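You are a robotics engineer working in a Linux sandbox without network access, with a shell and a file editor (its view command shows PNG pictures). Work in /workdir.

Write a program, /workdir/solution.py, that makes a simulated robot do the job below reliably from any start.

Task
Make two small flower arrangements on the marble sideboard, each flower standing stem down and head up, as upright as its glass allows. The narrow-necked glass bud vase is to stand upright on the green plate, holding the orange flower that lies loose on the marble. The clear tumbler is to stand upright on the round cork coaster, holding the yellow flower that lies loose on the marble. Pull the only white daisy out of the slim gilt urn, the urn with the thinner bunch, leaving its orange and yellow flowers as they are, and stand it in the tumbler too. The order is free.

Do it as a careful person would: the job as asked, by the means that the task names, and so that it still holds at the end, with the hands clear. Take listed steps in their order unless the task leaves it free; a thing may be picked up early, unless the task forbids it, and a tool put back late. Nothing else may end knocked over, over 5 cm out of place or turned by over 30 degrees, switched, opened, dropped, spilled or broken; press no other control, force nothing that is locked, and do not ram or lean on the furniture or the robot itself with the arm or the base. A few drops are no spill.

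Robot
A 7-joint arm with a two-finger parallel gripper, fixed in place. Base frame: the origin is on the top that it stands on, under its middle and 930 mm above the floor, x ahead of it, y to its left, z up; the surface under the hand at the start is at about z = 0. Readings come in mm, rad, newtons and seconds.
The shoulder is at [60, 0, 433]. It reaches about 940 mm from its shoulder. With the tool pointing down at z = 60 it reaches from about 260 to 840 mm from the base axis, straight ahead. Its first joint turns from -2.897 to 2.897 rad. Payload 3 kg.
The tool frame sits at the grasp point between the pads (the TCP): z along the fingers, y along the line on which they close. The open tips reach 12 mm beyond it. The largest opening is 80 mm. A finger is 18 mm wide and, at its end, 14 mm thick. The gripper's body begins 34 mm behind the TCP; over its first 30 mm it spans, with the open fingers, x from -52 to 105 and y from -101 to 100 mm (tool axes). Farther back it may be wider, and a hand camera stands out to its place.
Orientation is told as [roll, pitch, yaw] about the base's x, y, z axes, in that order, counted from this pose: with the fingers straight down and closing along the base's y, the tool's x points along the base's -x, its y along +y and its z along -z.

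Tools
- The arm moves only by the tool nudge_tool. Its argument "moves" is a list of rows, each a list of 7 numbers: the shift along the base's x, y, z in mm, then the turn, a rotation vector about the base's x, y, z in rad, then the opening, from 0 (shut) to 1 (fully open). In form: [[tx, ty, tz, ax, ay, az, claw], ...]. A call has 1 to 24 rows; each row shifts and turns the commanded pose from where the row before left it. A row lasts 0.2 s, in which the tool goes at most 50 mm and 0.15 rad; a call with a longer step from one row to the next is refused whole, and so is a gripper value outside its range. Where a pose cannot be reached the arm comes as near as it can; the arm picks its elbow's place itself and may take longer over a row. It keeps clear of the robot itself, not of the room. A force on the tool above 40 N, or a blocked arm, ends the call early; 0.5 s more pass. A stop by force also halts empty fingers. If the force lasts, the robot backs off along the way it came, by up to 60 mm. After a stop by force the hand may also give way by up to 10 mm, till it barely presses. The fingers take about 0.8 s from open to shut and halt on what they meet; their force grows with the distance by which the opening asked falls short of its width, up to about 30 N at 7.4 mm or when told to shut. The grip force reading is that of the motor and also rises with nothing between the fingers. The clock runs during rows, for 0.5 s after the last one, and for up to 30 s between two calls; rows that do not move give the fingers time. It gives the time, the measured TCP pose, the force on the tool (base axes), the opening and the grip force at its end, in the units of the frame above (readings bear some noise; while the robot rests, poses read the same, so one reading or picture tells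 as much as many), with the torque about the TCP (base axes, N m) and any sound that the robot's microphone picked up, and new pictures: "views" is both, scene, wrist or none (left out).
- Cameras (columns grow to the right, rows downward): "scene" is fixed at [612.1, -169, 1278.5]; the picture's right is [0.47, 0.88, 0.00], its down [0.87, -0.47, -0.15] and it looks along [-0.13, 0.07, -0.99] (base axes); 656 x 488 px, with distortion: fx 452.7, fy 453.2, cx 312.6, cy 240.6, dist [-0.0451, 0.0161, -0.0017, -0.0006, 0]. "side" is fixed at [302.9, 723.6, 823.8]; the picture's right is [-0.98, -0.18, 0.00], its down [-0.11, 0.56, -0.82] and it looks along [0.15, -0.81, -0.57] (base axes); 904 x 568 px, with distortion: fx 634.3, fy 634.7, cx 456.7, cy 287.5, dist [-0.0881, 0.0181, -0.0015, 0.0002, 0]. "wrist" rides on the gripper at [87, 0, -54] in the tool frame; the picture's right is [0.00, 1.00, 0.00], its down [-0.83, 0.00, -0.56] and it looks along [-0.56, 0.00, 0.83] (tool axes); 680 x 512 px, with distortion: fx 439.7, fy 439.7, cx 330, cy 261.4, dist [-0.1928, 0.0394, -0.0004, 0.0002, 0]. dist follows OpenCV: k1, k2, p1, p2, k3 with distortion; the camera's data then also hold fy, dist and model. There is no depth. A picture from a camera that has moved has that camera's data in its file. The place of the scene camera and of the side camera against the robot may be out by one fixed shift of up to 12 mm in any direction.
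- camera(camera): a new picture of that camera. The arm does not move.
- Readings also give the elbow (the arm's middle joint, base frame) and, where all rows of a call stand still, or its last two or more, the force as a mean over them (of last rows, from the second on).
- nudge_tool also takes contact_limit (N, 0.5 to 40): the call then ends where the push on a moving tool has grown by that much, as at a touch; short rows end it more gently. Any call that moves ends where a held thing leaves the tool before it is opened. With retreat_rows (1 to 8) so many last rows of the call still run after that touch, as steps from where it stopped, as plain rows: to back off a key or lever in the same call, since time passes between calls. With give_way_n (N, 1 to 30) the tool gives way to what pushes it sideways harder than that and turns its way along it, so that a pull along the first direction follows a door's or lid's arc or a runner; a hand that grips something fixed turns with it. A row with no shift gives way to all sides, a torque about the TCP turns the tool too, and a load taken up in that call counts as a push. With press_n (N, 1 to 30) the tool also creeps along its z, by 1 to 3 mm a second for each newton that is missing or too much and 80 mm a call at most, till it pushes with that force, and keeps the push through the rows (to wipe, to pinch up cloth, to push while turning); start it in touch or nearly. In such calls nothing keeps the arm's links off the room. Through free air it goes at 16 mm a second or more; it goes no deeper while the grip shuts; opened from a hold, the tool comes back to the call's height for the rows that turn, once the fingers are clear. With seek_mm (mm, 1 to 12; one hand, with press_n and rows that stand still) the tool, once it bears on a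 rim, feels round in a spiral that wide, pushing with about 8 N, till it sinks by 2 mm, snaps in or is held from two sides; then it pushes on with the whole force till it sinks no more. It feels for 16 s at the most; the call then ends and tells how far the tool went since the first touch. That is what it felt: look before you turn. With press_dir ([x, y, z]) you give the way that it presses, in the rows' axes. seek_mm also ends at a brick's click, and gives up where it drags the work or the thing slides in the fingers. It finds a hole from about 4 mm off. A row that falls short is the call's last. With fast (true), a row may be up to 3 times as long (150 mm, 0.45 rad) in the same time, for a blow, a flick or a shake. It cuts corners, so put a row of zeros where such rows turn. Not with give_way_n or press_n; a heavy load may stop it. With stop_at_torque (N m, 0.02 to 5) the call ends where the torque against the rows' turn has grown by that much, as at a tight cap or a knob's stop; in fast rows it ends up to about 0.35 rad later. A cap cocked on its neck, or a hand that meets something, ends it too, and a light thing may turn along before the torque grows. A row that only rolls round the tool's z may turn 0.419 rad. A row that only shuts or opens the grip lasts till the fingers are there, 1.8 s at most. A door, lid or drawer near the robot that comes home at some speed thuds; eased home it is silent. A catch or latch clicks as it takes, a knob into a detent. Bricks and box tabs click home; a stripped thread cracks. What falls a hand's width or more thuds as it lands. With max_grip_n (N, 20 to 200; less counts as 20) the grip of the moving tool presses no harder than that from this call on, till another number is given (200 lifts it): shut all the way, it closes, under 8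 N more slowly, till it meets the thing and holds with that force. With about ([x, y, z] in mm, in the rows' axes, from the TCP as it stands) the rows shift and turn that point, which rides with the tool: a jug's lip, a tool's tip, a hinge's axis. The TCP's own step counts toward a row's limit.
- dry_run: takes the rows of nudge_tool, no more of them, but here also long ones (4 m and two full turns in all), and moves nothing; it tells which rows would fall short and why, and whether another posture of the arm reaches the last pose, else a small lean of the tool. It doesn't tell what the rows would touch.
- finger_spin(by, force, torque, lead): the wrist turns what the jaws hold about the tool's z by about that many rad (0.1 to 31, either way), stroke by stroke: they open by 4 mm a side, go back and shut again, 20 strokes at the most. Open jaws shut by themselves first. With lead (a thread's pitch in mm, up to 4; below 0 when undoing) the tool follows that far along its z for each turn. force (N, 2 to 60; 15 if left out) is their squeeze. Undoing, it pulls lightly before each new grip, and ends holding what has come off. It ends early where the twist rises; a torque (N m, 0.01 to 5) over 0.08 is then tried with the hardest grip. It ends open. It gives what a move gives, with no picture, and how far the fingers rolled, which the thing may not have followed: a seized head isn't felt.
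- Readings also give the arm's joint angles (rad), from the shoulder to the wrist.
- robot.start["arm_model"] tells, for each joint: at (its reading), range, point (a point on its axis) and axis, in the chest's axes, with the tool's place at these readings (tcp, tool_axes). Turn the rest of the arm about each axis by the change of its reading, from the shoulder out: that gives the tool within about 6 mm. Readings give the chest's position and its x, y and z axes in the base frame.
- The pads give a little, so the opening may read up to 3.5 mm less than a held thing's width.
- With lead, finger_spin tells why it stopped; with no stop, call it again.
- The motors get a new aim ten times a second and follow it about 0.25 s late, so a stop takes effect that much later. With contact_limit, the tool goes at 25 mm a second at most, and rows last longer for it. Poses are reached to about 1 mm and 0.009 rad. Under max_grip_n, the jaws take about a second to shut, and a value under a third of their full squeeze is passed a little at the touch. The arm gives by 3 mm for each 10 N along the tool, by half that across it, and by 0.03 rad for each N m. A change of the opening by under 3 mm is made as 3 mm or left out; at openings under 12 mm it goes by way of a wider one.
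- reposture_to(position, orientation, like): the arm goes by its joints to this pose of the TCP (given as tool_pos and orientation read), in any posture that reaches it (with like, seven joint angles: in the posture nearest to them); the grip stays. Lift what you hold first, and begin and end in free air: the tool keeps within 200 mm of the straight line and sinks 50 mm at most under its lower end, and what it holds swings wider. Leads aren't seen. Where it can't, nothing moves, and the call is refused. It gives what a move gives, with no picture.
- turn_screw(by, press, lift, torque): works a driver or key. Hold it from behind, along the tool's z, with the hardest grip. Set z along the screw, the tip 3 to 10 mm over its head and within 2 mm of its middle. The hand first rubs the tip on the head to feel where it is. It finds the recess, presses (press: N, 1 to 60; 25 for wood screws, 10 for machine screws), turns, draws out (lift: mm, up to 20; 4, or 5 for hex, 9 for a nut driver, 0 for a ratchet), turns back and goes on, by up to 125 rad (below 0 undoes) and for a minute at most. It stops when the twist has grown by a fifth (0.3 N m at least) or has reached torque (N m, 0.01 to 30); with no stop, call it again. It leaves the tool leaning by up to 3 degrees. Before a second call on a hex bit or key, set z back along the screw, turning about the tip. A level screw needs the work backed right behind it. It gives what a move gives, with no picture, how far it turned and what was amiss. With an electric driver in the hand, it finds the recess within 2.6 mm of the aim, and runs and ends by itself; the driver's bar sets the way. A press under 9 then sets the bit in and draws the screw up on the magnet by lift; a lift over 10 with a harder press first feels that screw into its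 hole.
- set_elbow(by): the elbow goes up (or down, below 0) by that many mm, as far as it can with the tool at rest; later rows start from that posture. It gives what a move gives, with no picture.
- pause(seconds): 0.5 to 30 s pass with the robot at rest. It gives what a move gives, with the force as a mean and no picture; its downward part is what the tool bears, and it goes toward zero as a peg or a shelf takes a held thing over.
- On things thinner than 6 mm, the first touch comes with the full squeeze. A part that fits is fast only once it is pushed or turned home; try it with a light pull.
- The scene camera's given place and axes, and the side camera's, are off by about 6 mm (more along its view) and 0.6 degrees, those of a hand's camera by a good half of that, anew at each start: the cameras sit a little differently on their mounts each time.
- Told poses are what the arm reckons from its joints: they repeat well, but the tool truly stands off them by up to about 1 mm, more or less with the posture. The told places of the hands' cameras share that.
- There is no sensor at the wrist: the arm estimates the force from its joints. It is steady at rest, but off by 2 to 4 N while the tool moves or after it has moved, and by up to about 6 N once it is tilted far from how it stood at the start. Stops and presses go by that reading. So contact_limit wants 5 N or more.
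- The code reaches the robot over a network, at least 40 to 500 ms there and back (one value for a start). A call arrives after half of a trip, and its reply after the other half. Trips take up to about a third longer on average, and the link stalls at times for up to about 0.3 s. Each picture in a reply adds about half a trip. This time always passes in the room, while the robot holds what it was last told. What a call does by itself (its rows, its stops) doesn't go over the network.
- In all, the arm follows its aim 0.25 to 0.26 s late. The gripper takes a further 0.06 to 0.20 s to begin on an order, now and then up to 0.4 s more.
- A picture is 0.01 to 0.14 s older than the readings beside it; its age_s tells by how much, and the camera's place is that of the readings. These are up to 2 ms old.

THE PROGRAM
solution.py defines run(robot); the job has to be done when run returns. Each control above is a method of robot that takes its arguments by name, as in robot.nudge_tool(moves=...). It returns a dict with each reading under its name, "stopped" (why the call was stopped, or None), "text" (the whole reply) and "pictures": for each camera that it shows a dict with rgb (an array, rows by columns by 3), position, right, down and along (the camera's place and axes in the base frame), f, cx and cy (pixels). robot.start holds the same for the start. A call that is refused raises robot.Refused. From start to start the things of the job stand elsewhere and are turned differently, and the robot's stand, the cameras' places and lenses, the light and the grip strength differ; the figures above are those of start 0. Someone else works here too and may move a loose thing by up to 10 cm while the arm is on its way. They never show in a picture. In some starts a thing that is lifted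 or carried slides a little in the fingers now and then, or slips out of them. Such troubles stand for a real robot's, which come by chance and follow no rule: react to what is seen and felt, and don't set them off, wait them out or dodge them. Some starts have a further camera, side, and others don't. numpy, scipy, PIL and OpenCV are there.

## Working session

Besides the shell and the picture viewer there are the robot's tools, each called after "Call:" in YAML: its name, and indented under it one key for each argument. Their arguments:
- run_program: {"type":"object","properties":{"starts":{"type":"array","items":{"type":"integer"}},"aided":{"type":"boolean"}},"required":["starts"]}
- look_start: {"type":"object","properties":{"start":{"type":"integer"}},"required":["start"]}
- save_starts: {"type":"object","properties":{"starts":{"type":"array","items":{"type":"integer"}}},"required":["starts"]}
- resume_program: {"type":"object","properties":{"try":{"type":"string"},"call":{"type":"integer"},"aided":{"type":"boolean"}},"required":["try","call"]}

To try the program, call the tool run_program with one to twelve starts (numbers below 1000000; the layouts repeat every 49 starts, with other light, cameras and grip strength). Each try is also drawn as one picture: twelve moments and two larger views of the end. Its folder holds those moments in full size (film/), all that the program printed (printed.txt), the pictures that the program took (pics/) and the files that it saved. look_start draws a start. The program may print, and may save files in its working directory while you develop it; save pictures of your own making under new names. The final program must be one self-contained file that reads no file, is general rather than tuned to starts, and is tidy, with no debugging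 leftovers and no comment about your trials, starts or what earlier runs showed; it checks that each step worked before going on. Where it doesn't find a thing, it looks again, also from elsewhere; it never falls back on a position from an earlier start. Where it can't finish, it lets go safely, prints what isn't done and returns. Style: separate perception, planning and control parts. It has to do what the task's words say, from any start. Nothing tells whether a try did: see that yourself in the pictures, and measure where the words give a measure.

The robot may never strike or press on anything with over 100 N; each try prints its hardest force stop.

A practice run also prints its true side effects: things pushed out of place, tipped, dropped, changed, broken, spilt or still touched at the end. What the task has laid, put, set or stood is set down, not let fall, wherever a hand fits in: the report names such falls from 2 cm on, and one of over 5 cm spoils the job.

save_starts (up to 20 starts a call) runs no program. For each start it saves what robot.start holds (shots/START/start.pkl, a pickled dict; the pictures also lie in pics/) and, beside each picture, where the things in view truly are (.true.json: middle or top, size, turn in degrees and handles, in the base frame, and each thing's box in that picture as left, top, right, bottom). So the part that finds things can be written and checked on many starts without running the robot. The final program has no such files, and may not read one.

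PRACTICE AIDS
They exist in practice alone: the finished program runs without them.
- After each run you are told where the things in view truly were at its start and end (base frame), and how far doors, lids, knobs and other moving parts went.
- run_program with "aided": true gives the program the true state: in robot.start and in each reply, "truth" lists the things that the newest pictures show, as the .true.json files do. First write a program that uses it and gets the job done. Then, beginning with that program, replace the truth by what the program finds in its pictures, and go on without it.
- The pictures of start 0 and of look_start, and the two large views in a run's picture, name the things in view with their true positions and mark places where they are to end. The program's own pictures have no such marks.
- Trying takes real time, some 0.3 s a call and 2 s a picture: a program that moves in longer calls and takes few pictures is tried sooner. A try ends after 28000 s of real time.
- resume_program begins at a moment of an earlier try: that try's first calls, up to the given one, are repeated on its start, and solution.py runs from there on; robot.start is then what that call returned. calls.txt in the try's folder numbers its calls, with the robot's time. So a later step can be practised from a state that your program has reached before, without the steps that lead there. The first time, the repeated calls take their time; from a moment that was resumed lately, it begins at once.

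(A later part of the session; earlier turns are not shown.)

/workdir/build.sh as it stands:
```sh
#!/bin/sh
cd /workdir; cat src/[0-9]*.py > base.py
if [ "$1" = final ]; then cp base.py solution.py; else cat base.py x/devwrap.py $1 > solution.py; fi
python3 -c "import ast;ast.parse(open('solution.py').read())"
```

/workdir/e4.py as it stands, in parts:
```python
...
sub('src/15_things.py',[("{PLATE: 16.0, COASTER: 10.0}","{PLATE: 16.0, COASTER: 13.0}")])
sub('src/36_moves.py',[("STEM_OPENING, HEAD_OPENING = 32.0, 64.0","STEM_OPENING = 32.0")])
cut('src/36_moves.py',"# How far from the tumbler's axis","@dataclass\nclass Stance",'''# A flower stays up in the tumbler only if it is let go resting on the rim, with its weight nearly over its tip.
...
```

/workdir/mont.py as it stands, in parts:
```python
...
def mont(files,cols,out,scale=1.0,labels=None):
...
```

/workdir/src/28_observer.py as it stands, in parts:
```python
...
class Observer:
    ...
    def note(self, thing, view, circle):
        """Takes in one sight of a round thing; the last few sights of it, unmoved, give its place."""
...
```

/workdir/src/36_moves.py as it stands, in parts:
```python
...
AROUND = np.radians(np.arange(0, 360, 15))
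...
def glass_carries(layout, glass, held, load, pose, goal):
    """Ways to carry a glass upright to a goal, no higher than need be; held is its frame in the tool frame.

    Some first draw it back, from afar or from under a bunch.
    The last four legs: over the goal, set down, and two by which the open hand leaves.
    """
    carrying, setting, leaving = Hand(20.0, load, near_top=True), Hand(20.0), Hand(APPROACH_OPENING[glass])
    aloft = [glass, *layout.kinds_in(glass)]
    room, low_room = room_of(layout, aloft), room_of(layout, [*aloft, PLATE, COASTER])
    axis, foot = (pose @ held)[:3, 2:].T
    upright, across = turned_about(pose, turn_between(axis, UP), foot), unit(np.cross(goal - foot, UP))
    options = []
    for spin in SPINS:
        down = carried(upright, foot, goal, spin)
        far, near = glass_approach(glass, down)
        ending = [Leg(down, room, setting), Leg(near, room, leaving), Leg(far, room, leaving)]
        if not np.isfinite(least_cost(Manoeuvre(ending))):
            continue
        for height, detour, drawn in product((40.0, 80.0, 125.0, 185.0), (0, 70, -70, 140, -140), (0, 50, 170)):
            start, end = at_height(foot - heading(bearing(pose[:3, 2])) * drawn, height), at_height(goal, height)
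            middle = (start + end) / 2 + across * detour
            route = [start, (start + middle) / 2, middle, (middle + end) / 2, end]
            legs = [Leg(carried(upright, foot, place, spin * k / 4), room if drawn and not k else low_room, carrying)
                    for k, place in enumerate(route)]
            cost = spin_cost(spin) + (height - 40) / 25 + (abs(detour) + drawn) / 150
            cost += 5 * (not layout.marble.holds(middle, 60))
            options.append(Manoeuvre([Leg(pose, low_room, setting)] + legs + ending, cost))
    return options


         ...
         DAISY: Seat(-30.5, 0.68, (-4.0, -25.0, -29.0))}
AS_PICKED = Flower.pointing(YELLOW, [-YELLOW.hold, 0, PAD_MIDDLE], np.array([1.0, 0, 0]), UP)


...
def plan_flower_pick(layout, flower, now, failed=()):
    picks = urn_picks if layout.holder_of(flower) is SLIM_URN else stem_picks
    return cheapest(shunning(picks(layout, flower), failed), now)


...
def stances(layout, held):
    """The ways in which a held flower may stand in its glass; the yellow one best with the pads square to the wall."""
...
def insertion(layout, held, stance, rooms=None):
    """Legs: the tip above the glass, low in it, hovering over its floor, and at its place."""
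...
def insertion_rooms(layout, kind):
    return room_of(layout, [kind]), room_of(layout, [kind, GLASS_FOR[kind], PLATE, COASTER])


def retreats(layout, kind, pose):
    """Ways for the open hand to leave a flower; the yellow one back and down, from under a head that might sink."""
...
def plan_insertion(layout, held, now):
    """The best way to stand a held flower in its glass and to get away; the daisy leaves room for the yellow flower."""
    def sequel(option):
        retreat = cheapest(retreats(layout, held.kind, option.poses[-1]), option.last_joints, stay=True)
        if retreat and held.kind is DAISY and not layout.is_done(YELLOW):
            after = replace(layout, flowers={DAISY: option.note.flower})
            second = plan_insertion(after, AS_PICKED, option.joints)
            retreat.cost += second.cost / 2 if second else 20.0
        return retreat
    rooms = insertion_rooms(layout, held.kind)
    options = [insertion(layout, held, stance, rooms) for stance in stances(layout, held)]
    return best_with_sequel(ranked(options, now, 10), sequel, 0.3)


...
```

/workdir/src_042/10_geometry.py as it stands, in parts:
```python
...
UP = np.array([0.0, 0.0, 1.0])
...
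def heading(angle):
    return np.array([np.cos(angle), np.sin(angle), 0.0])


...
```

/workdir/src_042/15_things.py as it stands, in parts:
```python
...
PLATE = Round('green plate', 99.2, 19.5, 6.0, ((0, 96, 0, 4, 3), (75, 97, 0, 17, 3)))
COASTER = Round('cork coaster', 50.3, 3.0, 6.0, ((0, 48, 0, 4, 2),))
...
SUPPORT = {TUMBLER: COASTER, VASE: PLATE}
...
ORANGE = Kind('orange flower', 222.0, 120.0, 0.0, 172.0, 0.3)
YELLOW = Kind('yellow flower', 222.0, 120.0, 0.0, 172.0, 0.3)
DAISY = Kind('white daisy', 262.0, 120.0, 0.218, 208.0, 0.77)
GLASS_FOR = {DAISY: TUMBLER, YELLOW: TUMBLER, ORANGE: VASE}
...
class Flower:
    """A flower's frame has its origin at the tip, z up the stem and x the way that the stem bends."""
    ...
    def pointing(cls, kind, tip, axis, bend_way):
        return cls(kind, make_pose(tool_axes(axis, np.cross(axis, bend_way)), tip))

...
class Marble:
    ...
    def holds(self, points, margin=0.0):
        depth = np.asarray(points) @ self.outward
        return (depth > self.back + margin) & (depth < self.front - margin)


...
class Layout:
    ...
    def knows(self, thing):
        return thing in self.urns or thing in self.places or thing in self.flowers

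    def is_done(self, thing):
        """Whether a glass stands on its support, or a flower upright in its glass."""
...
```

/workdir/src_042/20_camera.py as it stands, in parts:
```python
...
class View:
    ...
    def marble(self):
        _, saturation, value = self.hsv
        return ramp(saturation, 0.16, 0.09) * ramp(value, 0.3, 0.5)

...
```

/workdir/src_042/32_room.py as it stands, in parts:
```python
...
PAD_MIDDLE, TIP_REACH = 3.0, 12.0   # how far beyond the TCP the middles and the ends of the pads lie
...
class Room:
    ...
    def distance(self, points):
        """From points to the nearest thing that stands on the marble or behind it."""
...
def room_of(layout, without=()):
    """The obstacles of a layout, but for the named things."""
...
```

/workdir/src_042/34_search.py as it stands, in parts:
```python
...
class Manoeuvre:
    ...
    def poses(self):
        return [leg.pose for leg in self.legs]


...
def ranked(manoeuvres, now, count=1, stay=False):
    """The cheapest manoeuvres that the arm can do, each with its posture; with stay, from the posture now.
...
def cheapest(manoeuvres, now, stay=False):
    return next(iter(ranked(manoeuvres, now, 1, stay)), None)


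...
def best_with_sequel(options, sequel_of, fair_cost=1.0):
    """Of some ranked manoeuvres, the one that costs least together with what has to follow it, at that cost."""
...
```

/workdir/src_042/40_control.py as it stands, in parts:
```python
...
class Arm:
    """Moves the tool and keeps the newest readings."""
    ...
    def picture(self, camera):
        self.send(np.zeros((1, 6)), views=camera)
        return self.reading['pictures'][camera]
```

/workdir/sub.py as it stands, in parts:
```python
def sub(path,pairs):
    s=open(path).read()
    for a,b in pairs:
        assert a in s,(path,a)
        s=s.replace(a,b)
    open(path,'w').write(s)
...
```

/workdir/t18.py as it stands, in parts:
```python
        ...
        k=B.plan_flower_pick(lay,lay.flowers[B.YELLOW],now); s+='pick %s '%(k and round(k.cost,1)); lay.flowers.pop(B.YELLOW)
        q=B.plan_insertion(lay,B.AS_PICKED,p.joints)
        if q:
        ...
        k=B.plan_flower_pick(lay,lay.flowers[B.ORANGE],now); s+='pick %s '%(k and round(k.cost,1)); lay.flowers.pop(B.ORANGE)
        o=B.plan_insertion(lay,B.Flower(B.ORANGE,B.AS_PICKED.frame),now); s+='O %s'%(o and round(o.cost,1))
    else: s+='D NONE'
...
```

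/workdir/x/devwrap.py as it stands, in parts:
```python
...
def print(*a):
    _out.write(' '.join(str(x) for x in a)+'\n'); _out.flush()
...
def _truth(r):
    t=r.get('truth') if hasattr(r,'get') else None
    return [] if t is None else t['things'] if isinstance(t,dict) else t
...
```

View /workdir/v.png

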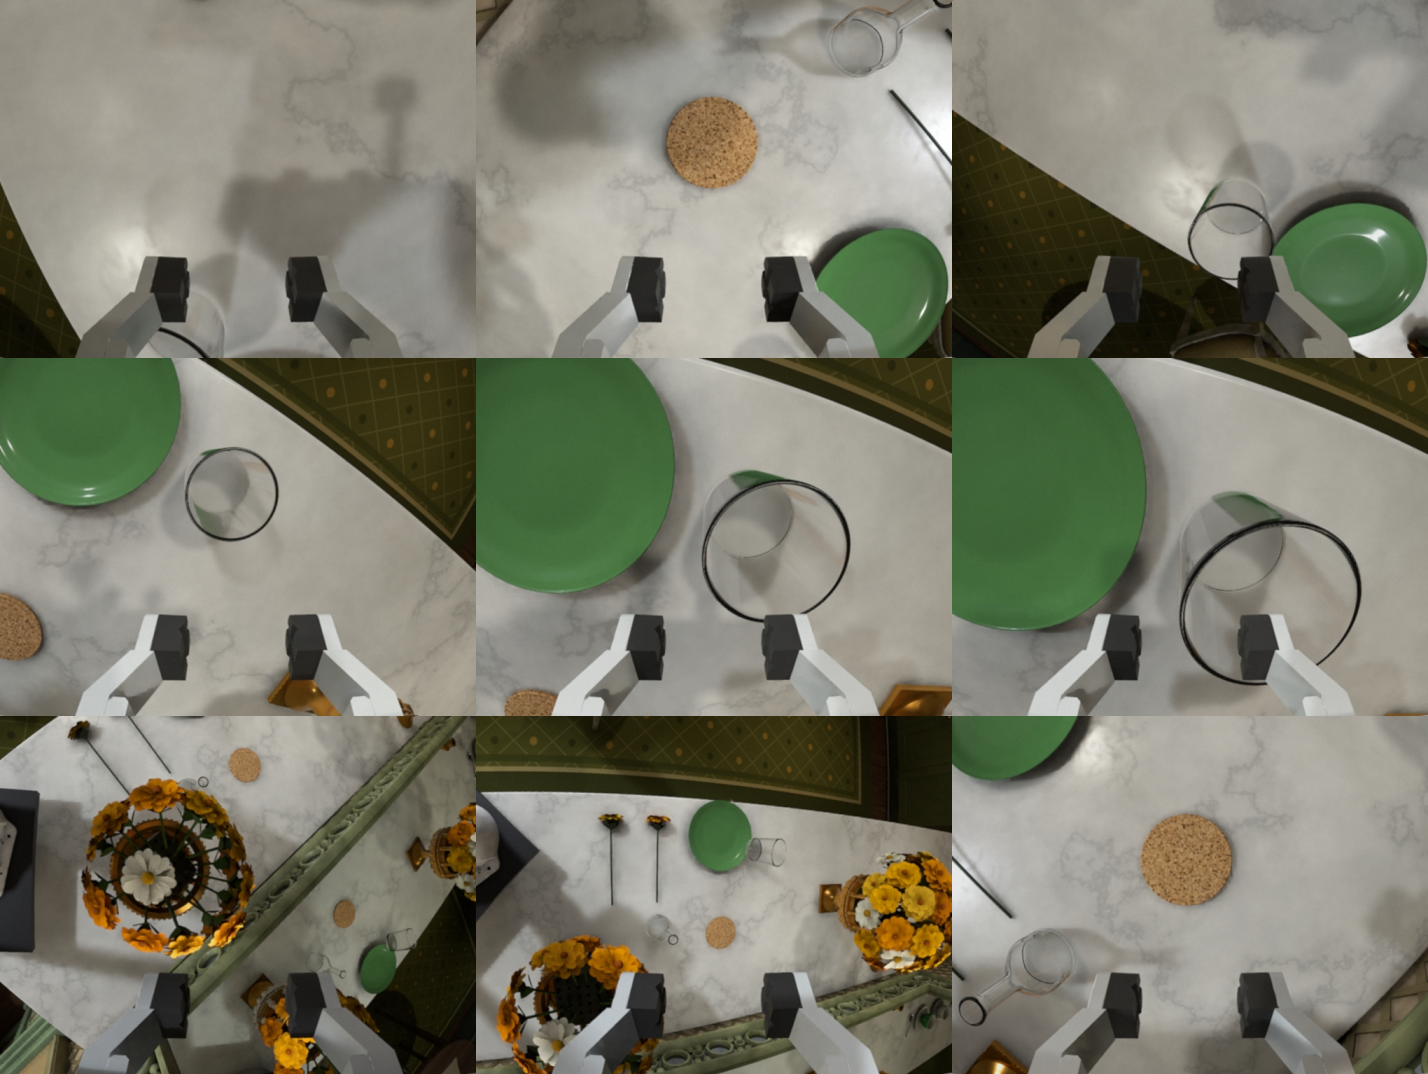

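```bash
cd /workdir && cat > x/peek.py <<'E'
def run(robot):
    s=robot.start
    print({k:v for k,v in s.items() if k not in('pictures','arm_model','truth')})
    a=Arm(robot); print(a.pose)
    a.asked_opening=0
    for c in ('wrist','scene'): a.picture(c); print([t for t in _truth(a.reading) if t['name'] in ('tumbler','side plate')])
E
./build.sh x/peek.py
```

```text
(no output)
```

Call:
resume_program:
  try: "043_start1009"
  call: 45
  aided: true

```text
start 1009: the program crashed; ended at 91 s after 1 calls; force stops 0; side effects: none; picture: runs/045_start1009/film.png
truly, at the start (base frame, mm): spare silk marigold middle [328.0, -351.0, 13.0], turned 135.0 degrees; bud vase top [201.0, -477.0, 12.0], turned -62.0 degrees; bud vase middle [201.0, -477.0, 75.0], turned -62.0 degrees; side plate top [507.0, -432.0, 6.0], turned -109.0 degrees; tumbler middle [631.0, -646.0, 46.0], turned -85.0 degrees; coaster top [312.0, -641.0, 6.0], turned 59.0 degrees; silk daisy middle [3.0, -335.0, 319.0], turned 135.0 degrees; tumbler top [631.0, -646.0, 12.0], turned -85.0 degrees; spare silk marigold middle [243.0, -266.0, 13.0], turned 135.0 degrees; silk marigold middle [-56.0, -449.0, 288.0], turned 135.0 degrees; silk marigold middle [-1.0, -469.0, 285.0], turned 135.0 degrees; silk marigold middle [-82.0, -390.0, 283.0], turned 135.0 degrees; silk marigold middle [43.0, -456.0, 282.0], turned 135.0 degrees; silk marigold middle [83.0, -402.0, 288.0], turned 135.0 degrees; silk marigold middle [-78.0, -349.0, 281.0], turned 135.0 degrees; silk marigold middle [-22.0, -474.0, 250.0], turned 135.0 degrees
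truly, at the end (base frame, mm): spare silk marigold middle [328.0, -351.0, 13.0], turned 135.0 degrees; bud vase top [201.0, -477.0, 12.0], turned -62.0 degrees; bud vase middle [201.0, -477.0, 75.0], turned -62.0 degrees; side plate top [507.0, -432.0, 6.0], turned -109.0 degrees; tumbler middle [566.0, -550.0, 56.0], turned -90.0 degrees; coaster top [312.0, -641.0, 6.0], turned 59.0 degrees; silk daisy middle [3.0, -335.0, 319.0], turned 135.0 degrees; tumbler top [559.0, -538.0, 25.0], turned -90.0 degrees; spare silk marigold middle [243.0, -266.0, 13.0], turned 135.0 degrees; side plate middle [507.0, -432.0, 10.0], turned -109.0 degrees; silver drawer middle [478.0, -583.0, -116.0], slid to 0.0 (shut 0.0, open 400.0); coaster middle [312.0, -641.0, 3.0], turned 59.0 degrees; drawer key middle [619.0, -428.0, -88.0], turned to -0.0 degrees (shut 0.0, open 90.0); silk marigold middle [659.0, -783.0, 251.0], turned 135.0 degrees; silk daisy middle [614.0, -818.0, 253.0], turned 135.0 degrees; silk marigold middle [636.0, -790.0, 275.0], turned 135.0 degrees
truly, parts that move: crystal drop turns from -50 (shut) to 50 (open) degrees: 0 at the start, 0 to 0 on the way, 0 at the end; drawer key turns from 0 (shut) to 90 (open) degrees: -0 at the start, -0 to -0 on the way, -0 at the end; silver drawer slides from 0 (shut) to 400 (open) mm: 0 at the start, 0 to 0 on the way, 0 at the end; silver drawer ring turns from 0 (shut) to 120 (open) degrees: 0 at the start, 0 to 0 on the way, 0 at the end
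Traceback (most recent call last):
  File "solution.py", line 2615, in run
    for c in ('wrist','scene'): a.picture(c); print([t for t in _truth(a.reading) if t['name'] in ('tumbler','side plate')])
                                ~~~~~~~~~^^^
  File "solution.py", line 2569, in _picture
    if _J[0] is None: _J[0]=sys._getframe(1).f_locals['self']
                            ~~~~~~~~~~~~~~~~~~~~~~~~~^^^^^^^^
KeyError: "local variable ''self'' is not defined"
```

Call:
resume_program:
  try: "043_start1009"
  call: 46
  aided: true

```text
start 1009: the program crashed; ended at 93 s after 1 calls; force stops 0; side effects: none; picture: runs/046_start1009/film.png
truly, at the start (base frame, mm): spare silk marigold middle [328.0, -351.0, 13.0], turned 135.0 degrees; bud vase top [201.0, -477.0, 12.0], turned -62.0 degrees; bud vase middle [201.0, -477.0, 75.0], turned -62.0 degrees; side plate top [507.0, -432.0, 6.0], turned -109.0 degrees; tumbler middle [631.0, -646.0, 46.0], turned -85.0 degrees; coaster top [312.0, -641.0, 6.0], turned 59.0 degrees; silk daisy middle [3.0, -335.0, 319.0], turned 135.0 degrees; tumbler top [631.0, -646.0, 12.0], turned -85.0 degrees; spare silk marigold middle [243.0, -266.0, 13.0], turned 135.0 degrees; silk marigold middle [-56.0, -449.0, 288.0], turned 135.0 degrees; silk marigold middle [-1.0, -469.0, 285.0], turned 135.0 degrees; silk marigold middle [-82.0, -390.0, 283.0], turned 135.0 degrees; silk marigold middle [43.0, -456.0, 282.0], turned 135.0 degrees; silk marigold middle [83.0, -402.0, 288.0], turned 135.0 degrees; silk marigold middle [-78.0, -349.0, 281.0], turned 135.0 degrees; silk marigold middle [-22.0, -474.0, 250.0], turned 135.0 degrees
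truly, at the end (base frame, mm): spare silk marigold middle [328.0, -351.0, 13.0], turned 135.0 degrees; bud vase middle [201.0, -477.0, 75.0], turned -62.0 degrees; side plate top [507.0, -432.0, 6.0], turned -108.0 degrees; tumbler middle [569.0, -553.0, 55.0], turned -89.0 degrees; coaster top [312.0, -641.0, 6.0], turned 59.0 degrees; silk daisy middle [3.0, -335.0, 319.0], turned 135.0 degrees; tumbler top [562.0, -542.0, 23.0], turned -89.0 degrees; spare silk marigold middle [243.0, -266.0, 13.0], turned 135.0 degrees; side plate middle [507.0, -432.0, 10.0], turned -108.0 degrees; silver drawer middle [478.0, -583.0, -116.0], slid to 0.0 (shut 0.0, open 400.0); drawer key middle [619.0, -428.0, -88.0], turned to -0.0 degrees (shut 0.0, open 90.0); coaster middle [312.0, -641.0, 3.0], turned 59.0 degrees; silk marigold middle [659.0, -783.0, 251.0], turned 135.0 degrees; silk daisy middle [614.0, -818.0, 253.0], turned 135.0 degrees; silk marigold middle [636.0, -790.0, 275.0], turned 135.0 degrees; silk daisy middle [714.0, -781.0, 251.0], turned 135.0 degrees
truly, parts that move: silver drawer slides from 0 (shut) to 400 (open) mm: 0 at the start, 0 to 0 on the way, 0 at the end; drawer key turns from 0 (shut) to 90 (open) degrees: -0 at the start, -0 to -0 on the way, -0 at the end
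Traceback (most recent call last):
  File "solution.py", line 2615, in run
    for c in ('wrist','scene'): a.picture(c); print([t for t in _truth(a.reading) if t['name'] in ('tumbler','side plate')])
                                ~~~~~~~~~^^^
  File "solution.py", line 2569, in _picture
    if _J[0] is None: _J[0]=sys._getframe(1).f_locals['self']
                            ~~~~~~~~~~~~~~~~~~~~~~~~~^^^^^^^^
KeyError: "local variable ''self'' is not defined"
```

```bash
cd /workdir && ls -d runs/04[56]*; cat runs/045*/dev.txt runs/046*/dev.txt | cut -c1-1200
```

```text
runs/045_start1009
runs/046_start1009
{'stopped': 'stopped in row 5: the held thing left the tool; the commanded pose is now the measured one', 'text': "time_s: 89.7\ntool_pos: [518.5, -547.9, 123.6]\norientation: [0.068, 0.265, -2.176]\nft_force: [4.1, -0.1, -2.0]\nmoment: [0.24, 0.43, 0.08]\nopening: 0.0\ngrip_force: 30.4\njoint angles: [-1.077, 0.965, 0.195, 1.426, 0.157, 0.794, 1.112]\nelbow: [218.9, -260.9, 547.2]\njoints allow a turn about the tool's z of: [1.222, -5.236]\nchest position: [0.0, 0.2, 433.0]\nchest axes: [[1.0, 0.0001, 0.0], [-0.0001, 1.0, 0.0], [0.0, 0.0, 1.0]]\nstopped in row 5: the held thing left the tool; the commanded pose is now the measured one", 'time_s': 89.7, 'tool_pos': [518.5, -547.9, 123.6], 'orientation': [0.068, 0.265, -2.176], 'ft_force': [4.1, -0.1, -2.0], 'moment': [0.24, 0.43, 0.08], 'opening': 0.0, 'grip_force': 30.4, 'joint angles': [-1.077, 0.965, 0.195, 1.426, 0.157, 0.794, 1.112], 'elbow': [218.9, -260.9, 547.2], "joints allow a turn about the tool's z of": [1.222, -5.236], 'chest position': [0.0, 0.2, 433.0], 'chest axes': [[1.0, 0.0001, 0.0], [-0.0001, 1.0, 0.0], [0.0, 0.0, 1.0]], 'stopped in row 5': 'the held thing left the tool; the commanded pose is now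 the measured on
[[   0.5    0.8    0.2  518.5]
 [   0.8   -0.6    0.2 -547.9]
 [   0.3    0.1   -1.   123.6]
 [   0.     0.     0.     1. ]]
{'stopped': None, 'text': "time_s: 91.6\ntool_pos: [522.4, -546.2, 123.0]\norientation: [0.065, 0.265, -2.167]\nft_force: [3.2, -0.7, -2.0]\nmean force: [3.23, -0.73, -2.08]\nmoment: [0.35, 0.34, 0.04]\nopening: 36.0\ngrip_force: 0.1\njoint angles: [-1.068, 0.972, 0.195, 1.414, 0.154, 0.805, 1.114]\nelbow: [222.0, -260.9, 544.0]\njoints allow a turn about the tool's z of: [1.222, -5.236]\nchest position: [0.0, 0.2, 433.0]\nchest axes: [[1.0, 0.0, 0.0], [0.0, 1.0, 0.0], [0.0, 0.0, 1.0]]", 'time_s': 91.6, 'tool_pos': [522.4, -546.2, 123.0], 'orientation': [0.065, 0.265, -2.167], 'ft_force': [3.2, -0.7, -2.0], 'mean force': [3.23, -0.73, -2.08], 'moment': [0.35, 0.34, 0.04], 'opening': 36.0, 'grip_force': 0.1, 'joint angles': [-1.068, 0.972, 0.195, 1.414, 0.154, 0.805, 1.114], 'elbow': [222.0, -260.9, 544.0], "joints allow a turn about the tool's z of": [1.222, -5.236], 'chest position': [0.0, 0.2, 433.0], 'chest axes': [[1.0, 0.0, 0.0], [0.0, 1.0, 0.0], [0.0, 0.0, 1.0]]}
[[   0.5    0.8    0.2  522.4]
 [   0.8   -0.6    0.2 -546.2]
 [   0.3    0.1   -1.   123. ]
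 [   0.     0.     0.     1. ]]
```

```bash
cd /workdir && cat src/20_camera.py src/22_rounds.py
```

```text
# =============================================================================
# Perception: pictures
# =============================================================================

def ramp(value, low, high):
    """0 at low, 1 at high, straight between."""
    return np.clip((value - low) / (high - low), 0, 1)


def within(value, low, high, edge):
    return ramp(value, low - edge, low) * ramp(value, high + edge, high)


def blurred(image, sigma):
    return cv2.GaussianBlur(image, (0, 0), sigma)


def filtered(image, kernel):
    return cv2.filter2D(image, -1, kernel, borderType=cv2.BORDER_CONSTANT)


def white_balanced(rgb):
    """A picture scaled so that the marble, or whatever else is pale, is neutral and of brightness 1."""
    pixels = rgb[::4, ::4].reshape(-1, 3) + np.float32(1)
    high, low = pixels.max(axis=1), pixels.min(axis=1)
    pale = pixels[(low > 0.66 * high) & (high > 90) & (high < 250)]
    if len(pale) < 50:
        return (rgb + np.float32(1)) / np.float32(170)
    white = np.median(pale / pale.mean(axis=1, keepdims=True), axis=0) * np.median(pale)
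    return np.minimum((rgb + 1.0) / white, 256 / white.max()).astype(np.float32)


@dataclass
class Sightings:
    """The wrist camera's sights of an unmoved circle's centre: told poses, and rays in the camera's frame."""
    height: float
    poses: list = field(default_factory=list)
    rays: list = field(default_factory=list)

    def hits(self, correction):
        """Where the rays meet the circle's level, and one over the noise of each."""
        poses = np.array(self.poses) @ correction
        rays = np.einsum('nij,nj->ni', poses[:, :3, :3], self.rays)
        lengths = (self.height - poses[:, 2, 3]) / rays[:, 2]
        return poses[:, :2, 3] + rays[:, :2] * lengths[:, None], -rays[:, 2] / (0.4 + lengths / 700)


class Mount:
    """How the wrist camera truly sits against its told place, learned from circles seen from several sides."""

    SPREAD = np.array([3.0] * 3 + [0.005] * 3)

    def __init__(self):
        self.error, self.pose, self.series = np.zeros(6), np.eye(4), []

    @staticmethod
    def correction(error):
        return make_pose(Rotation.from_rotvec(error[3:]).as_matrix(), error[:3])

    def misses(self, error):
        """By how many times their noise the rays of each series miss their common centre."""
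        misses = [error / self.SPREAD]
        for sightings in self.series:
            hits, weights = sightings.hits(self.correction(error))
            misses.append(((hits - np.average(hits, 0, weights ** 2)) * weights[:, None]).ravel())
        return np.concatenate(misses)

    def leeway(self, *sightings):
        """How far apart some series of sights of an unmoved thing may place it."""
        settled = sum(len(known.rays) - 1 for known in self.series) > 7
        return (3.5 if settled else 6.5) * sum(1 / sights.hits(self.pose)[1].max() for sights in sightings)

    def adjust(self):
        self.error = optimize.least_squares(self.misses, self.error, x_scale=self.SPREAD, loss='soft_l1').x
        self.pose = self.correction(self.error)


class View:
    """A picture with its camera, and maps of how well each pixel matches a material."""

    def __init__(self, picture, mount=None):
        self.rgb = white_balanced(np.asarray(picture['rgb'])[:, :, :3])
        axes = Rotation.from_matrix(np.column_stack([picture['right'], picture['down'], picture['along']]))
        self.told, self.mount = make_pose(axes.as_matrix(), picture['position']), mount
        self.trust = 0.25 if mount is None else 1.0     # a fixed camera's place is known only roughly
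        self.focal = np.array([picture['f'], picture.get('fy', picture['f'])], float)
        self.middle = np.array([picture['cx'], picture['cy']], float)
        self.dist = np.array(picture.get('dist', np.zeros(5)), float)
        self.size = np.array(self.rgb.shape[1::-1])
        self.widest = np.abs(self.undistort(np.array([[0, 0], [0, 1], [1, 0], [1, 1]]) * self.size)).max(axis=0) * 1.05
        self.open = np.pad(np.ones(self.size[::-1] - 4, np.float32), 2)

    @property
    def pose(self):
        return self.told if self.mount is None else self.told @ self.mount.pose

    @property
    def eye(self):
        return self.pose[:3, 3]

    def distort(self, flat):
        k1, k2, p1, p2, k3 = self.dist
        x, y = flat[..., 0], flat[..., 1]
        r2 = x * x + y * y
        gain = 1 + r2 * (k1 + r2 * (k2 + r2 * k3))
        return np.stack([x * gain + 2 * p1 * x * y + p2 * (r2 + 2 * x * x),
                         y * gain + 2 * p2 * x * y + p1 * (r2 + 2 * y * y)], axis=-1)

    def undistort(self, pixels):
        target = (np.asarray(pixels, float) - self.middle) / self.focal
        flat = target.copy()
        for _ in range(20):
            flat = np.clip(flat + target - self.distort(flat), -1.6, 1.6)
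        return flat

    def pixels(self, flat):
        return self.distort(flat) * self.focal + self.middle

    def project(self, points):
        """Pixels (column, row) of points; those out of sight fall just outside the picture."""
        local = to_local(self.pose, points)
        flat = np.clip(local[..., :2] / np.maximum(local[..., 2:], 1e-3), -self.widest, self.widest)
        return self.pixels(flat)

    def rays(self, pixels):
        flat = self.undistort(pixels)
        return unit(np.concatenate([flat, np.ones_like(flat[..., :1])], axis=-1)) @ self.pose[:3, :3].T

    def on_level(self, point, z):
        """Where the sight of a point meets the level plane at height z."""
        return self.eye + (point - self.eye) * (z - self.eye[2]) / (point[2] - self.eye[2])

    def mm_per_pixel(self, points):
        return np.linalg.norm(points - self.eye, axis=-1) / self.focal[0]

    def hull(self, points):
        return cv2.convexHull(self.project(points).astype(np.int32))

    def without(self, bodies):
        """The same view, with the pixels hidden on which some convex bodies (sets of points) appear."""
        view = copy.copy(self)
        view.open = self.open.copy()
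        for points in bodies:
            ahead = points[to_local(self.pose, points)[:, 2] > 15]
            if len(ahead) > len(points) / 2:
                cv2.fillConvexPoly(view.open, self.hull(ahead), 0.0)
        return view

    @staticmethod
    def read(image, pixels):
        return ndimage.map_coordinates(image, pixels.reshape(-1, 2).T[::-1], order=1).reshape(pixels.shape[:-1])

    def sample(self, image, points):
        """A map's values at points, and how far each point is in open sight."""
        pixels = self.project(points)
        return self.read(image, pixels), self.read(self.open, pixels)

    @cached_property
    def hsv(self):
        return cv2.split(cv2.cvtColor(blurred(self.rgb, 0.7), cv2.COLOR_RGB2HSV))

    @cached_property
    def light(self):
        return self.rgb.mean(axis=2)

    @cached_property
    def marble(self):
        _, saturation, value = self.hsv
        return ramp(saturation, 0.16, 0.09) * ramp(value, 0.3, 0.5)

    @cached_property
    def glaze(self):
        hue, saturation, value = self.hsv
        return within(hue, 100, 140, 20) * ramp(saturation, 0.05, 0.36) * ramp(value, 0.12, 0.25)

    @cached_property
    def cork(self):
        hue, saturation, value = self.hsv
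        tinted = ramp(saturation, 0.05, 0.36) * ramp(saturation, 0.72, 0.6)
        return within(hue, 22, 42, 10) * tinted * ramp(value, 0.25, 0.45)

    @cached_property
    def petal(self):
        hue, saturation, value = self.hsv
        return within(hue, 15, 47, 4) * ramp(saturation, 0.62, 0.78) * ramp(value, 0.1, 0.25)

    @cached_property
    def discs(self):
        """The middles of daisies, yellow spots amid white: column, row and radius in pixels."""
        hue, saturation, value = self.hsv
        yellow = (hue > 30) & (hue < 60) & (saturation > 0.66) & (value > 0.15)
        _, _, stats, middles = cv2.connectedComponentsWithStats(yellow.astype(np.uint8))
        white, found = ramp(saturation, 0.3, 0.2) * ramp(value, 0.15, 0.3), []
        for (_, _, width, height, area), middle in zip(stats[1:], middles[1:]):
            radius = max(width, height) / 2
            if area > 12 and area > 1.2 * radius ** 2:
                around = np.sort(self.read(white, middle + circle_points(np.zeros(3), 1.45 * radius + 1.5, 16)[:, :2]))
                if around[2:].mean() > 0.85:
                    found.append((*middle, radius))
        return np.array(found).reshape(-1, 3)

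    def dark_lines(self, width):
        """How much darker than their surroundings the lines up to so many pixels wide are, as a share."""
        size = 2 * int(width / 2 + 2) + 1
        light, disc = blurred(self.light, 0.6), cv2.getStructuringElement(cv2.MORPH_ELLIPSE, (size, size))
        return 1 - light / cv2.morphologyEx(light, cv2.MORPH_CLOSE, disc)

    def stems(self, scale):
        """Stems seen at so many mm per pixel: from near they are green, from afar just thin and dark."""
        hue, saturation, value = self.hsv
        green = within(hue, 62, 104, 8) * ramp(saturation, 0.25, 0.45) * ramp(value, 0.6, 0.42)
        warm = ramp(hue, 58, 48) * ramp(saturation, 0.25, 0.4)
        thin = ramp(self.dark_lines(3 * STEM_RADIUS / scale), 0.15, 0.6) * (1 - warm)
        return np.maximum(green, thin).astype(np.float32)


# =============================================================================
# Perception: the marble, the urns and the round things
# =============================================================================

class Chart:
    """A level grid of points, on which pictures are laid out as seen from straight above."""

    def __init__(self, corner, along, lengths, pitch):
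        first, second = (np.arange(0, length + pitch, pitch) for length in lengths)
        self.points = at_height(corner, 0) + first[:, None, None] * along + second[None, :, None] * np.cross(UP, along)
        self.pitch = pitch

    @classmethod
    def around(cls, middle, reach, pitch):
        return cls(np.asarray(middle) - reach, heading(0), (2 * reach, 2 * reach), pitch)

    @classmethod
    def over(cls, marble, pitch, margin=0.0):
        """The marble ahead of the robot, as far as the arm reaches."""
        side = marble.outward @ np.cross(UP, marble.along)
        edge = marble.back - margin if side > 0 else marble.front + margin
        corner = marble.outward * edge + marble.along * (60 - margin)
        return cls(corner, marble.along, (WORK_LENGTH + 2 * margin, MARBLE_DEPTH + 2 * margin), pitch)

    def lay(self, view, image, z):
        return [layer.astype(np.float32) for layer in view.sample(image, self.points + UP * z)]

    def ring(self, inner, outer):
        reach = int(outer / self.pitch) + 1
        radii = np.hypot(*np.mgrid[-reach:reach + 1, -reach:reach + 1])
        kernel = ramp(radii - inner / self.pitch, -0.5, 0.5) * ramp(outer / self.pitch - radii, -0.5, 0.5)
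        return (kernel / kernel.sum()).astype(np.float32)

    @staticmethod
    def gather(layer, kernel):
        """The mean of a layer's open part under a kernel, and the share that is open."""
        values, seen = layer
        total, share = filtered(values * seen, kernel), filtered(seen, kernel)
        return total / np.maximum(share, 0.05), share

    def peak(self, score):
        index = np.unravel_index(np.argmax(score), score.shape)
        return self.points[index], float(score[index])


def find_marble(views):
    """The marble, from its front edge: the straight border, near the robot, between a pale strip and the floor."""
    chart, votes = Chart((-100, -900, 0), heading(0), (1100, 1800), 7.0), 0
    for view in views:
        floor = 1 - np.maximum.reduce([view.marble, view.glaze, view.petal])
        values, seen = chart.lay(view, view.marble - floor, 0)
        votes = votes + values * seen
    votes, points = np.clip(votes, -1, 1).ravel(), chart.points.reshape(-1, 3)
    step, origin = 2.0, 800
    edges = origin + np.arange(int(MARBLE_DEPTH / 2 / step))
    best, marble = 1500.0, None
    for angle in np.radians(np.arange(0.1, 360, 0.4)):
        below = np.cumsum(np.bincount(np.round(points @ heading(angle) / step).astype(int) + origin, votes, 2 * origin))
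        contrast = sum(weight * (2 * below[edges] - below[edges - band] - below[edges + band])
                       for band, weight in ((200, 0.25), (12, 4.0)))
        if contrast.max() > best:
            best, marble = contrast.max(), Marble(heading(angle), (np.argmax(contrast) + 0.5) * step)
    return marble


def find_urn(views, marble, urn, others=()):
    """The place, apart from other urns, at which an urn's rings best match the petals and gilt in some pictures."""
    chart, score = Chart.over(marble, 4.0, 200.0), 0
    for inner, outer, z, weight in urn.looks:
        means, shares = zip(*(chart.gather(chart.lay(view, view.petal, z), chart.ring(inner, outer)) for view in views))
        trust = np.array(shares) * np.array([view.trust for view in views])[:, None, None]
        score = score + weight * (trust * (np.array(means) - 0.3)).sum(axis=0) / (trust.sum(axis=0) + 0.1)
    allowed = marble.holds(chart.points, 100)
    for other in others:
        allowed &= np.linalg.norm(chart.points - other, axis=-1) > 330
    place, strength = chart.peak(score * allowed)
    return place if strength > 0.45 else None


@dataclass
class Circle:
    centre: np.ndarray
    radius: float
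    share: float    # of its outline that was seen


def circle_matches(view, thing, chart, z):
    """How much each point of a chart looks like the centre of a thing's upper edge at height z."""
    radius = thing.radius
    if thing in SUPPORT:
        blur = float(np.median(view.mm_per_pixel(chart.points[::8, ::8] + UP * z)))
        half = max(1.6, 0.8 * blur, 0.6 * chart.pitch)
        layer = chart.lay(view, ramp(view.dark_lines(RIM_WIDTH / blur), 0.04, 0.4), z)
        on, share = chart.gather(layer, chart.ring(radius - half, radius + half))
        beside = [chart.gather(layer, chart.ring(radius + low * half, radius + high * half))[0]
                  for low, high in ((-4, -2), (2, 4))]
        return (on - 0.5 * sum(beside)) * ramp(share, 0.2, 0.6)
    layer = chart.lay(view, view.glaze if thing is PLATE else view.cork, z)
    inside, share = chart.gather(layer, chart.ring(0.75 * radius, radius))
    return (inside - chart.gather(layer, chart.ring(radius, 1.25 * radius))[0]) * ramp(share, 0.2, 0.6)


def sharpest(responses, offsets):
    """For each row of responses, the offset of the greatest one, between samples."""
    index = np.clip(responses.argmax(axis=1), 1, responses.shape[1] - 2)
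    before, top, after = (responses[np.arange(len(index)), index + k] for k in (-1, 0, 1))
    nudge = np.clip(0.5 * (before - after) / np.minimum(before - 2 * top + after, -1e-9), -1, 1)
    return offsets[index] + nudge * (offsets[1] - offsets[0])


def trace_circle(view, thing, centre):
    """Fits a circle to a thing's edge, found along spokes from about its centre."""
    spokes, radius = circle_points(np.zeros(3), 1.0, 72), thing.radius
    blur = float(view.mm_per_pixel(centre))
    side = max(RIM_WIDTH * 0.6, 2.2 * blur)
    for reach in (2.0 + 2.0 * blur + 0.02 * radius, 1.0 + 1.2 * blur):
        offsets = np.linspace(-reach, reach, 25)
        image = view.light if thing in SUPPORT else view.glaze if thing is PLATE else view.cork
        image = blurred(image, max(0.6, 0.7 / blur))
        (inner, seen_in), (middle, _), (outer, seen_out) = (
            view.sample(image, centre + spokes[:, None] * (radius + offsets + shift)[:, None])
            for shift in (-side, 0, side))
        if thing in SUPPORT:
            found = sharpest((inner + outer) / 2 - middle, offsets)
            beside = np.minimum(inner, outer)
            clear = ((middle < 0.88 * beside) & (beside > 0.3)).any(axis=1)
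        else:
            found = sharpest(ndimage.gaussian_filter1d(-np.gradient(middle, axis=1), 1.5), offsets)
            clear = (inner - outer).max(axis=1) > 0.45
        clear &= (seen_in * seen_out).min(axis=1) > 0.99
        terms, good = np.column_stack([spokes[:, :2], np.ones(len(spokes))]), clear
        for limit in (2.5, 1.5, 1.0):
            if good.sum() < 18:
                return None
            change = np.linalg.lstsq(terms[good], found[good], rcond=None)[0]
            good = clear & (np.abs(terms @ change - found) < limit * (0.3 + 0.5 * blur + 0.008 * radius))
        centre, radius = centre + [*change[:2], 0], radius + change[2]
    return Circle(centre, radius, good.mean())


def find_circle(view, thing, layout, near=None, reach=20.0):
    """A thing's upper edge in a picture, within reach of a place or else anywhere on the marble."""
    pitch = min(thing.radius / 8, 4.0) if thing not in SUPPORT else 1.0 if near is not None else 1.6
    chart = Chart.over(layout.marble, pitch) if near is None else Chart.around(near, reach + 1.4 * thing.radius, pitch)
    allowed = layout.marble.holds(chart.points, 25)
    if near is not None:
        allowed &= np.linalg.norm(chart.points[..., :2] - near[:2], axis=-1) < reach
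    z = thing.height + (near[2] if near is not None else 0.0)
    score = circle_matches(view, thing, chart, z) * allowed
    for _ in range(3):
        place, strength = chart.peak(score)
        if strength < 0.15:
            break
        ground = min(layout.surface(place), PLATE.floor) if thing in SUPPORT else 0.0
        circle = trace_circle(view, thing, view.on_level(at_height(place, z), ground + thing.height))
        if circle and abs(circle.radius - thing.radius) < 0.07 * thing.radius + 0.5 and circle.share > 0.45:
            return circle
        score[np.linalg.norm(chart.points - place, axis=-1) < thing.radius] = 0
    return None
```

```bash
cd /workdir && cat > e1.py <<'E'
from sub import sub
sub('src/36_moves.py',[
('''    """The best way to stand a held flower in its glass and to get away; the daisy leaves room for the yellow flower."""
    def sequel(option):
        retreat = cheapest(retreats(layout, held.kind, option.poses[-1]), option.last_joints, stay=True)
        if retreat and held.kind is DAISY and not layout.is_done(YELLOW):
            after = replace(layout, flowers={DAISY: option.note.flower})
            second = plan_insertion(after, AS_PICKED, option.joints)
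            retreat.cost += second.cost / 2 if second else 20.0
        return retreat
    rooms = insertion_rooms(layout, held.kind)
    options = [insertion(layout, held, stance, rooms) for stance in stances(layout, held)]
    return best_with_sequel(ranked(options, now, 10), sequel, 0.3)
''','''    """The best way to stand a held flower in its glass and to get away; the daisy leaves room for the others."""
    def sequel(option):
        retreat = cheapest(retreats(layout, held.kind, option.poses[-1]), option.last_joints, stay=True)
        if retreat and held.kind is DAISY:
            after = replace(layout, flowers={**layout.flowers, DAISY: option.note.flower})
            retreat.cost += sum(effort(after, kind, option.joints) for kind in (YELLOW, ORANGE)) / 2
        return retreat
    rooms = insertion_rooms(layout, held.kind)
    options = [insertion(layout, held, stance, rooms) for stance in stances(layout, held)]
    return best_with_sequel(ranked(options, now, len(AROUND) if held.kind is DAISY else 10), sequel, 0.3)


def effort(layout, kind, now):
    """What it will cost to pick up a marigold and to stand it in its glass, if that is yet to be done."""
    if not layout.knows(kind) or not layout.knows(GLASS_FOR[kind]) or layout.is_done(kind):
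        return 0.0
    others = replace(layout, flowers={other: flower for other, flower in layout.flowers.items() if other is not kind})
    plans = plan_flower_pick(layout, layout.flowers[kind], now), plan_insertion(others, Flower(kind, AS_PICKED), now)
    return sum(plan.cost if plan else 40.0 for plan in plans)
'''),
('''AS_PICKED = Flower.pointing(YELLOW, [-YELLOW.hold, 0, PAD_MIDDLE], np.array([1.0, 0, 0]), UP)
''','''AS_PICKED = Flower.pointing(YELLOW, [-YELLOW.hold, 0, PAD_MIDDLE], heading(0), UP).frame
'''),
('''    room, low_room = room_of(layout, aloft), room_of(layout, [*aloft, PLATE, COASTER])
''','''    room, low_room = room_of(layout, aloft), room_of(layout, [*aloft, PLATE, COASTER])
    clutter = room_of(layout, [*aloft, SUPPORT[glass]])
'''),
('''            cost += 5 * (not layout.marble.holds(middle, 60))
''','''            below = np.linspace([foot, *route[:-1]], route, 4) * [1, 1, 0] + UP * 10
            cost += 5 * (not layout.marble.holds(middle, 60)) + 8 * np.mean(clutter.distance(below) < 45)
'''),
('''    """Ways to carry a glass upright to a goal, no higher than need be; held is its frame in the tool frame.

    Some first draw it back, from afar or from under a bunch.
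''','''    """Ways to carry a glass upright to a goal, best low and over bare marble; held is its frame in the tool frame.

    Some first draw it back, from afar or from under a bunch.
'''),
])
E
python e1.py; sed -i 's/B.AS_PICKED,p.joints/B.Flower(B.YELLOW,B.AS_PICKED),p.joints/; s/B.AS_PICKED.frame/B.AS_PICKED/' t18.py; ./build.sh; python t18.py "range(0,49)"
```

```text
0 r 678 t 11.5 D 1.9 az -107 pick 0.4 Y 1.5 az 148 fing -180 pick 0.5 O 1.1
1 r 730 t 12.3 D 1.7 az -116 pick 0.3 Y 1.5 az 154 fing -180 pick 0.2 O 1.0
2 r 722 t 10.8 D 1.5 az -120 pick 0.4 Y 0.7 az 150 fing -180 pick 0.2 O 1.0
3 r 529 t 11.6 D 3.4 az -19 pick 3.1 Y 1.1 az 101 fing -180 pick 0.8 O 1.4
4 r 840 t 6.5 D 8.6 az -122 pick 3.1 Y 10.9 az 178 fing 165 pick 0.8 O 1.0
5 r 658 t 9.4 D 1.9 az -100 pick 0.4 Y 1.3 az 140 fing -180 pick 0.2 O 1.0
6 r 666 t 15.2 D 1.2 az -126 pick 0.4 Y 0.4 az 114 fing 180 pick 0.2 O 1.0
7 r 701 t 12.9 D 1.2 az -133 pick 0.4 Y 0.3 az 122 fing 180 pick 0.2 O 1.0
8 r 724 t 19.7 D 1.2 az -134 pick 0.4 Y 0.6 az 136 fing 180 pick 0.2 O 1.0
9 r 698 t 16.6 D 1.8 az -121 pick 0.4 Y 1.5 az 149 fing -180 pick 0.2 O 1.0
10 r 698 t 18.4 D 1.9 az -108 pick 0.4 Y 1.6 az -33 fing 0 pick 0.2 O 1.0
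11 r 726 t 9.6 D 1.6 az -116 pick 0.4 Y 0.9 az 154 fing -180 pick 0.3 O 0.9
12 r 612 t 19.9 D 1.3 az -109 pick 0.4 Y 0.5 az 131 fing 180 pick 0.2 O 1.0
13 r 640 t 19.9 D 3.6 az -129 pick 3.1 Y 1.4 az 141 fing 180 pick 0.8 O 1.3
14 r 744 t 7.9 D 1.9 az -106 pick 0.4 Y 1.5 az 164 fing 180 pick 0.2 O 0.9
15 r 711 t 5.1 D 1.3 az -133 pick 0.4 Y 0.4 az 122 fing 180 pick 0.2 O 1.0
16 r 810 t 3.2 D 1.8 az -123 pick 0.4 Y 1.1 az 162 fing 180 pick 0.2 O 1.0
17 r 747 t 8.1 D 1.2 az -135 pick 0.3 Y 0.6 az 135 fing 180 pick 0.2 O 1.0
18 r 721 t 4.8 D 1.6 az -116 pick 0.4 Y 1.0 az 154 fing -180 pick 0.2 O 1.0
19 r 730 t 8.3 D 1.6 az -139 pick 0.4 Y 1.2 az 131 fing -180 pick 0.2 O 1.0
20 r 673 t 6.6 D 1.1 az -129 pick 0.4 Y 0.3 az 126 fing 180 pick 0.2 O 1.0
21 r 597 t 5.6 D 1.4 az -100 pick 0.4 Y 0.6 az 140 fing -180 pick 1.2 O 3.2
22 r 783 t 18.1 D 3.3 az -91 pick 0.4 Y 4.1 az -16 fing 0 pick 0.2 O 1.0
23 r 683 t 5.5 D 1.7 az -101 pick 0.4 Y 1.1 az 154 fing -180 pick 0.2 O 0.9
24 r 664 t 14.9 D 3.6 az -111 pick 0.4 Y 2.8 az 159 fing 180 pick 2.5 O 0.9
25 r 613 t 17.6 D 3.1 az -104 pick 3.1 Y 0.6 az 136 fing 180 pick 0.8 O 1.5
26 r 662 t 6.6 D 1.4 az -122 pick 0.4 Y 0.4 az 118 fing 180 pick 0.2 O 1.0
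27 r 719 t 7.1 D 1.6 az -135 pick 0.4 Y 1.1 az 135 fing -180 pick 0.2 O 1.0
28 r 699 t 11.0 D 1.9 az -106 pick 0.4 Y 1.6 az -31 fing 0 pick 0.2 O 1.0
29 r 713 t 5.9 D 1.6 az -116 pick 0.4 Y 0.9 az 154 fing -180 pick 0.2 O 0.9
30 r 723 t 4.3 D 1.7 az -116 pick 0.4 Y 1.2 az 154 fing -180 pick 0.2 O 0.9
31 r 721 t 5.3 D 1.2 az -150 pick 0.4 Y 0.3 az 120 fing 180 pick 0.2 O 1.0
32 r 621 t 9.2 D 2.2 az -118 pick 0.4 Y 1.8 az 152 fing -180 pick 0.2 O 0.9
33 r 644 t 21.8 D 3.1 az -103 pick 3.1 Y 0.9 az 137 fing 180 pick 0.8 O 1.4
34 r 608 t 25.8 D 4.0 az -118 pick 3.1 Y 2.2 az -43 fing 0 pick 0.8 O 1.3
35 r 706 t 6.3 D 1.6 az -116 pick 0.4 Y 1.0 az 154 fing -180 pick 0.2 O 0.9
36 r 697 t 4.2 D 1.3 az -116 pick 0.4 Y 0.4 az 124 fing 180 pick 0.2 O 1.0
37 r 698 t 10.2 D 1.7 az -119 pick 0.4 Y 1.5 az 151 fing -180 pick 0.2 O 1.0
38 r 711 t 7.0 D 1.2 az -133 pick 0.4 Y 0.3 az 107 fing -180 pick 0.2 O 1.0
39 r 711 t 6.4 D 1.7 az -118 pick 0.4 Y 1.2 az 152 fing -180 pick 0.2 O 0.9
40 r 633 t 14.4 D 3.3 az -128 pick 3.1 Y 0.7 az 112 fing -180 pick 0.8 O 1.6
41 r 616 t 2.8 D 1.9 az -8 pick 0.4 Y 1.2 az 112 fing -180 pick 0.2 O 1.0
42 r 590 t 32.1 D 5.1 az -102 pick 3.1 Y 4.5 az -27 fing 0 pick 0.8 O 1.3
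43 r 719 t 14.2 D 1.9 az -106 pick 0.3 Y 1.9 az -31 fing 0 pick 0.2 O 1.0
44 r 742 t 6.1 D 1.6 az -116 pick 0.4 Y 1.0 az 154 fing -180 pick 0.2 O 0.9
45 r 689 t 9.6 D 1.1 az -120 pick 0.3 Y 0.3 az 120 fing 180 pick 0.2 O 1.0
46 r 707 t 10.7 D 1.8 az -120 pick 0.4 Y 1.4 az 150 fing -180 pick 0.2 O 1.0
47 r 619 t 13.1 D 2.7 az -80 pick 2.9 Y 0.7 az 145 fing 180 pick 0.4 O 1.2
48 r 714 t 13.7 D 2.6 az -105 pick 2.9 Y 0.7 az 135 fing -180 pick 0.3 O 1.1
```

```bash
cd /workdir && cat > e1.py <<'E'
from sub import sub
sub('src/36_moves.py',[
('''    def sequel(option):
        retreat = cheapest(retreats(layout, held.kind, option.poses[-1]), option.last_joints, stay=True)
        if retreat and held.kind is DAISY:
            after = replace(layout, flowers={**layout.flowers, DAISY: option.note.flower})
            retreat.cost += sum(effort(after, kind, option.joints) for kind in (YELLOW, ORANGE)) / 2
        return retreat
''','''    def later(flowers):
        after = replace(layout, flowers=flowers)
        return sum(effort(after, kind, now) for kind in (YELLOW, ORANGE)) / 2 if held.kind is DAISY else 0.0

    def sequel(option):
        retreat = cheapest(retreats(layout, held.kind, option.poses[-1]), option.last_joints, stay=True)
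        return retreat and replace(retreat, cost=retreat.cost + later({**layout.flowers, DAISY: option.note.flower}))
'''),
('''    return best_with_sequel(ranked(options, now, len(AROUND) if held.kind is DAISY else 10), sequel, 0.3)
''','''    count = len(AROUND) if held.kind is DAISY else 10
    return best_with_sequel(ranked(options, now, count), sequel, 0.3 + later(layout.flowers))
'''),
])
E
python e1.py; ./build.sh; python t18.py "[3,4,13,21,22,34,42]"; python -c "
from mont import mont
import glob
f=sorted(glob.glob('runs/043_start1001/pics/*wrist.png'))
print(len(f))
mont(f[20:32],4,'v.png',0.55)"
```

```text
3 r 529 t 1.6 D 3.3 az -19 pick 3.1 Y 1.1 az 101 fing -180 pick 0.8 O 1.4
4 r 840 t 5.9 D 8.5 az -122 pick 3.1 Y 10.9 az 178 fing 165 pick 0.8 O 1.0
13 r 640 t 1.7 D 3.6 az -114 pick 3.1 Y 1.4 az 141 fing 180 pick 0.8 O 1.3
21 r 597 t 1.1 D 1.4 az -100 pick 0.4 Y 0.6 az 140 fing -180 pick 1.2 O 3.2
22 r 783 t 10.1 D 3.1 az -91 pick 0.4 Y 4.1 az -16 fing 0 pick 0.2 O 1.0
34 r 608 t 2.2 D 3.9 az -118 pick 3.1 Y 2.2 az -43 fing 0 pick 0.8 O 1.3
42 r 590 t 3.6 D 5.0 az -87 pick 3.1 Y 4.6 az 153 fing -180 pick 0.8 O 1.3
51
```

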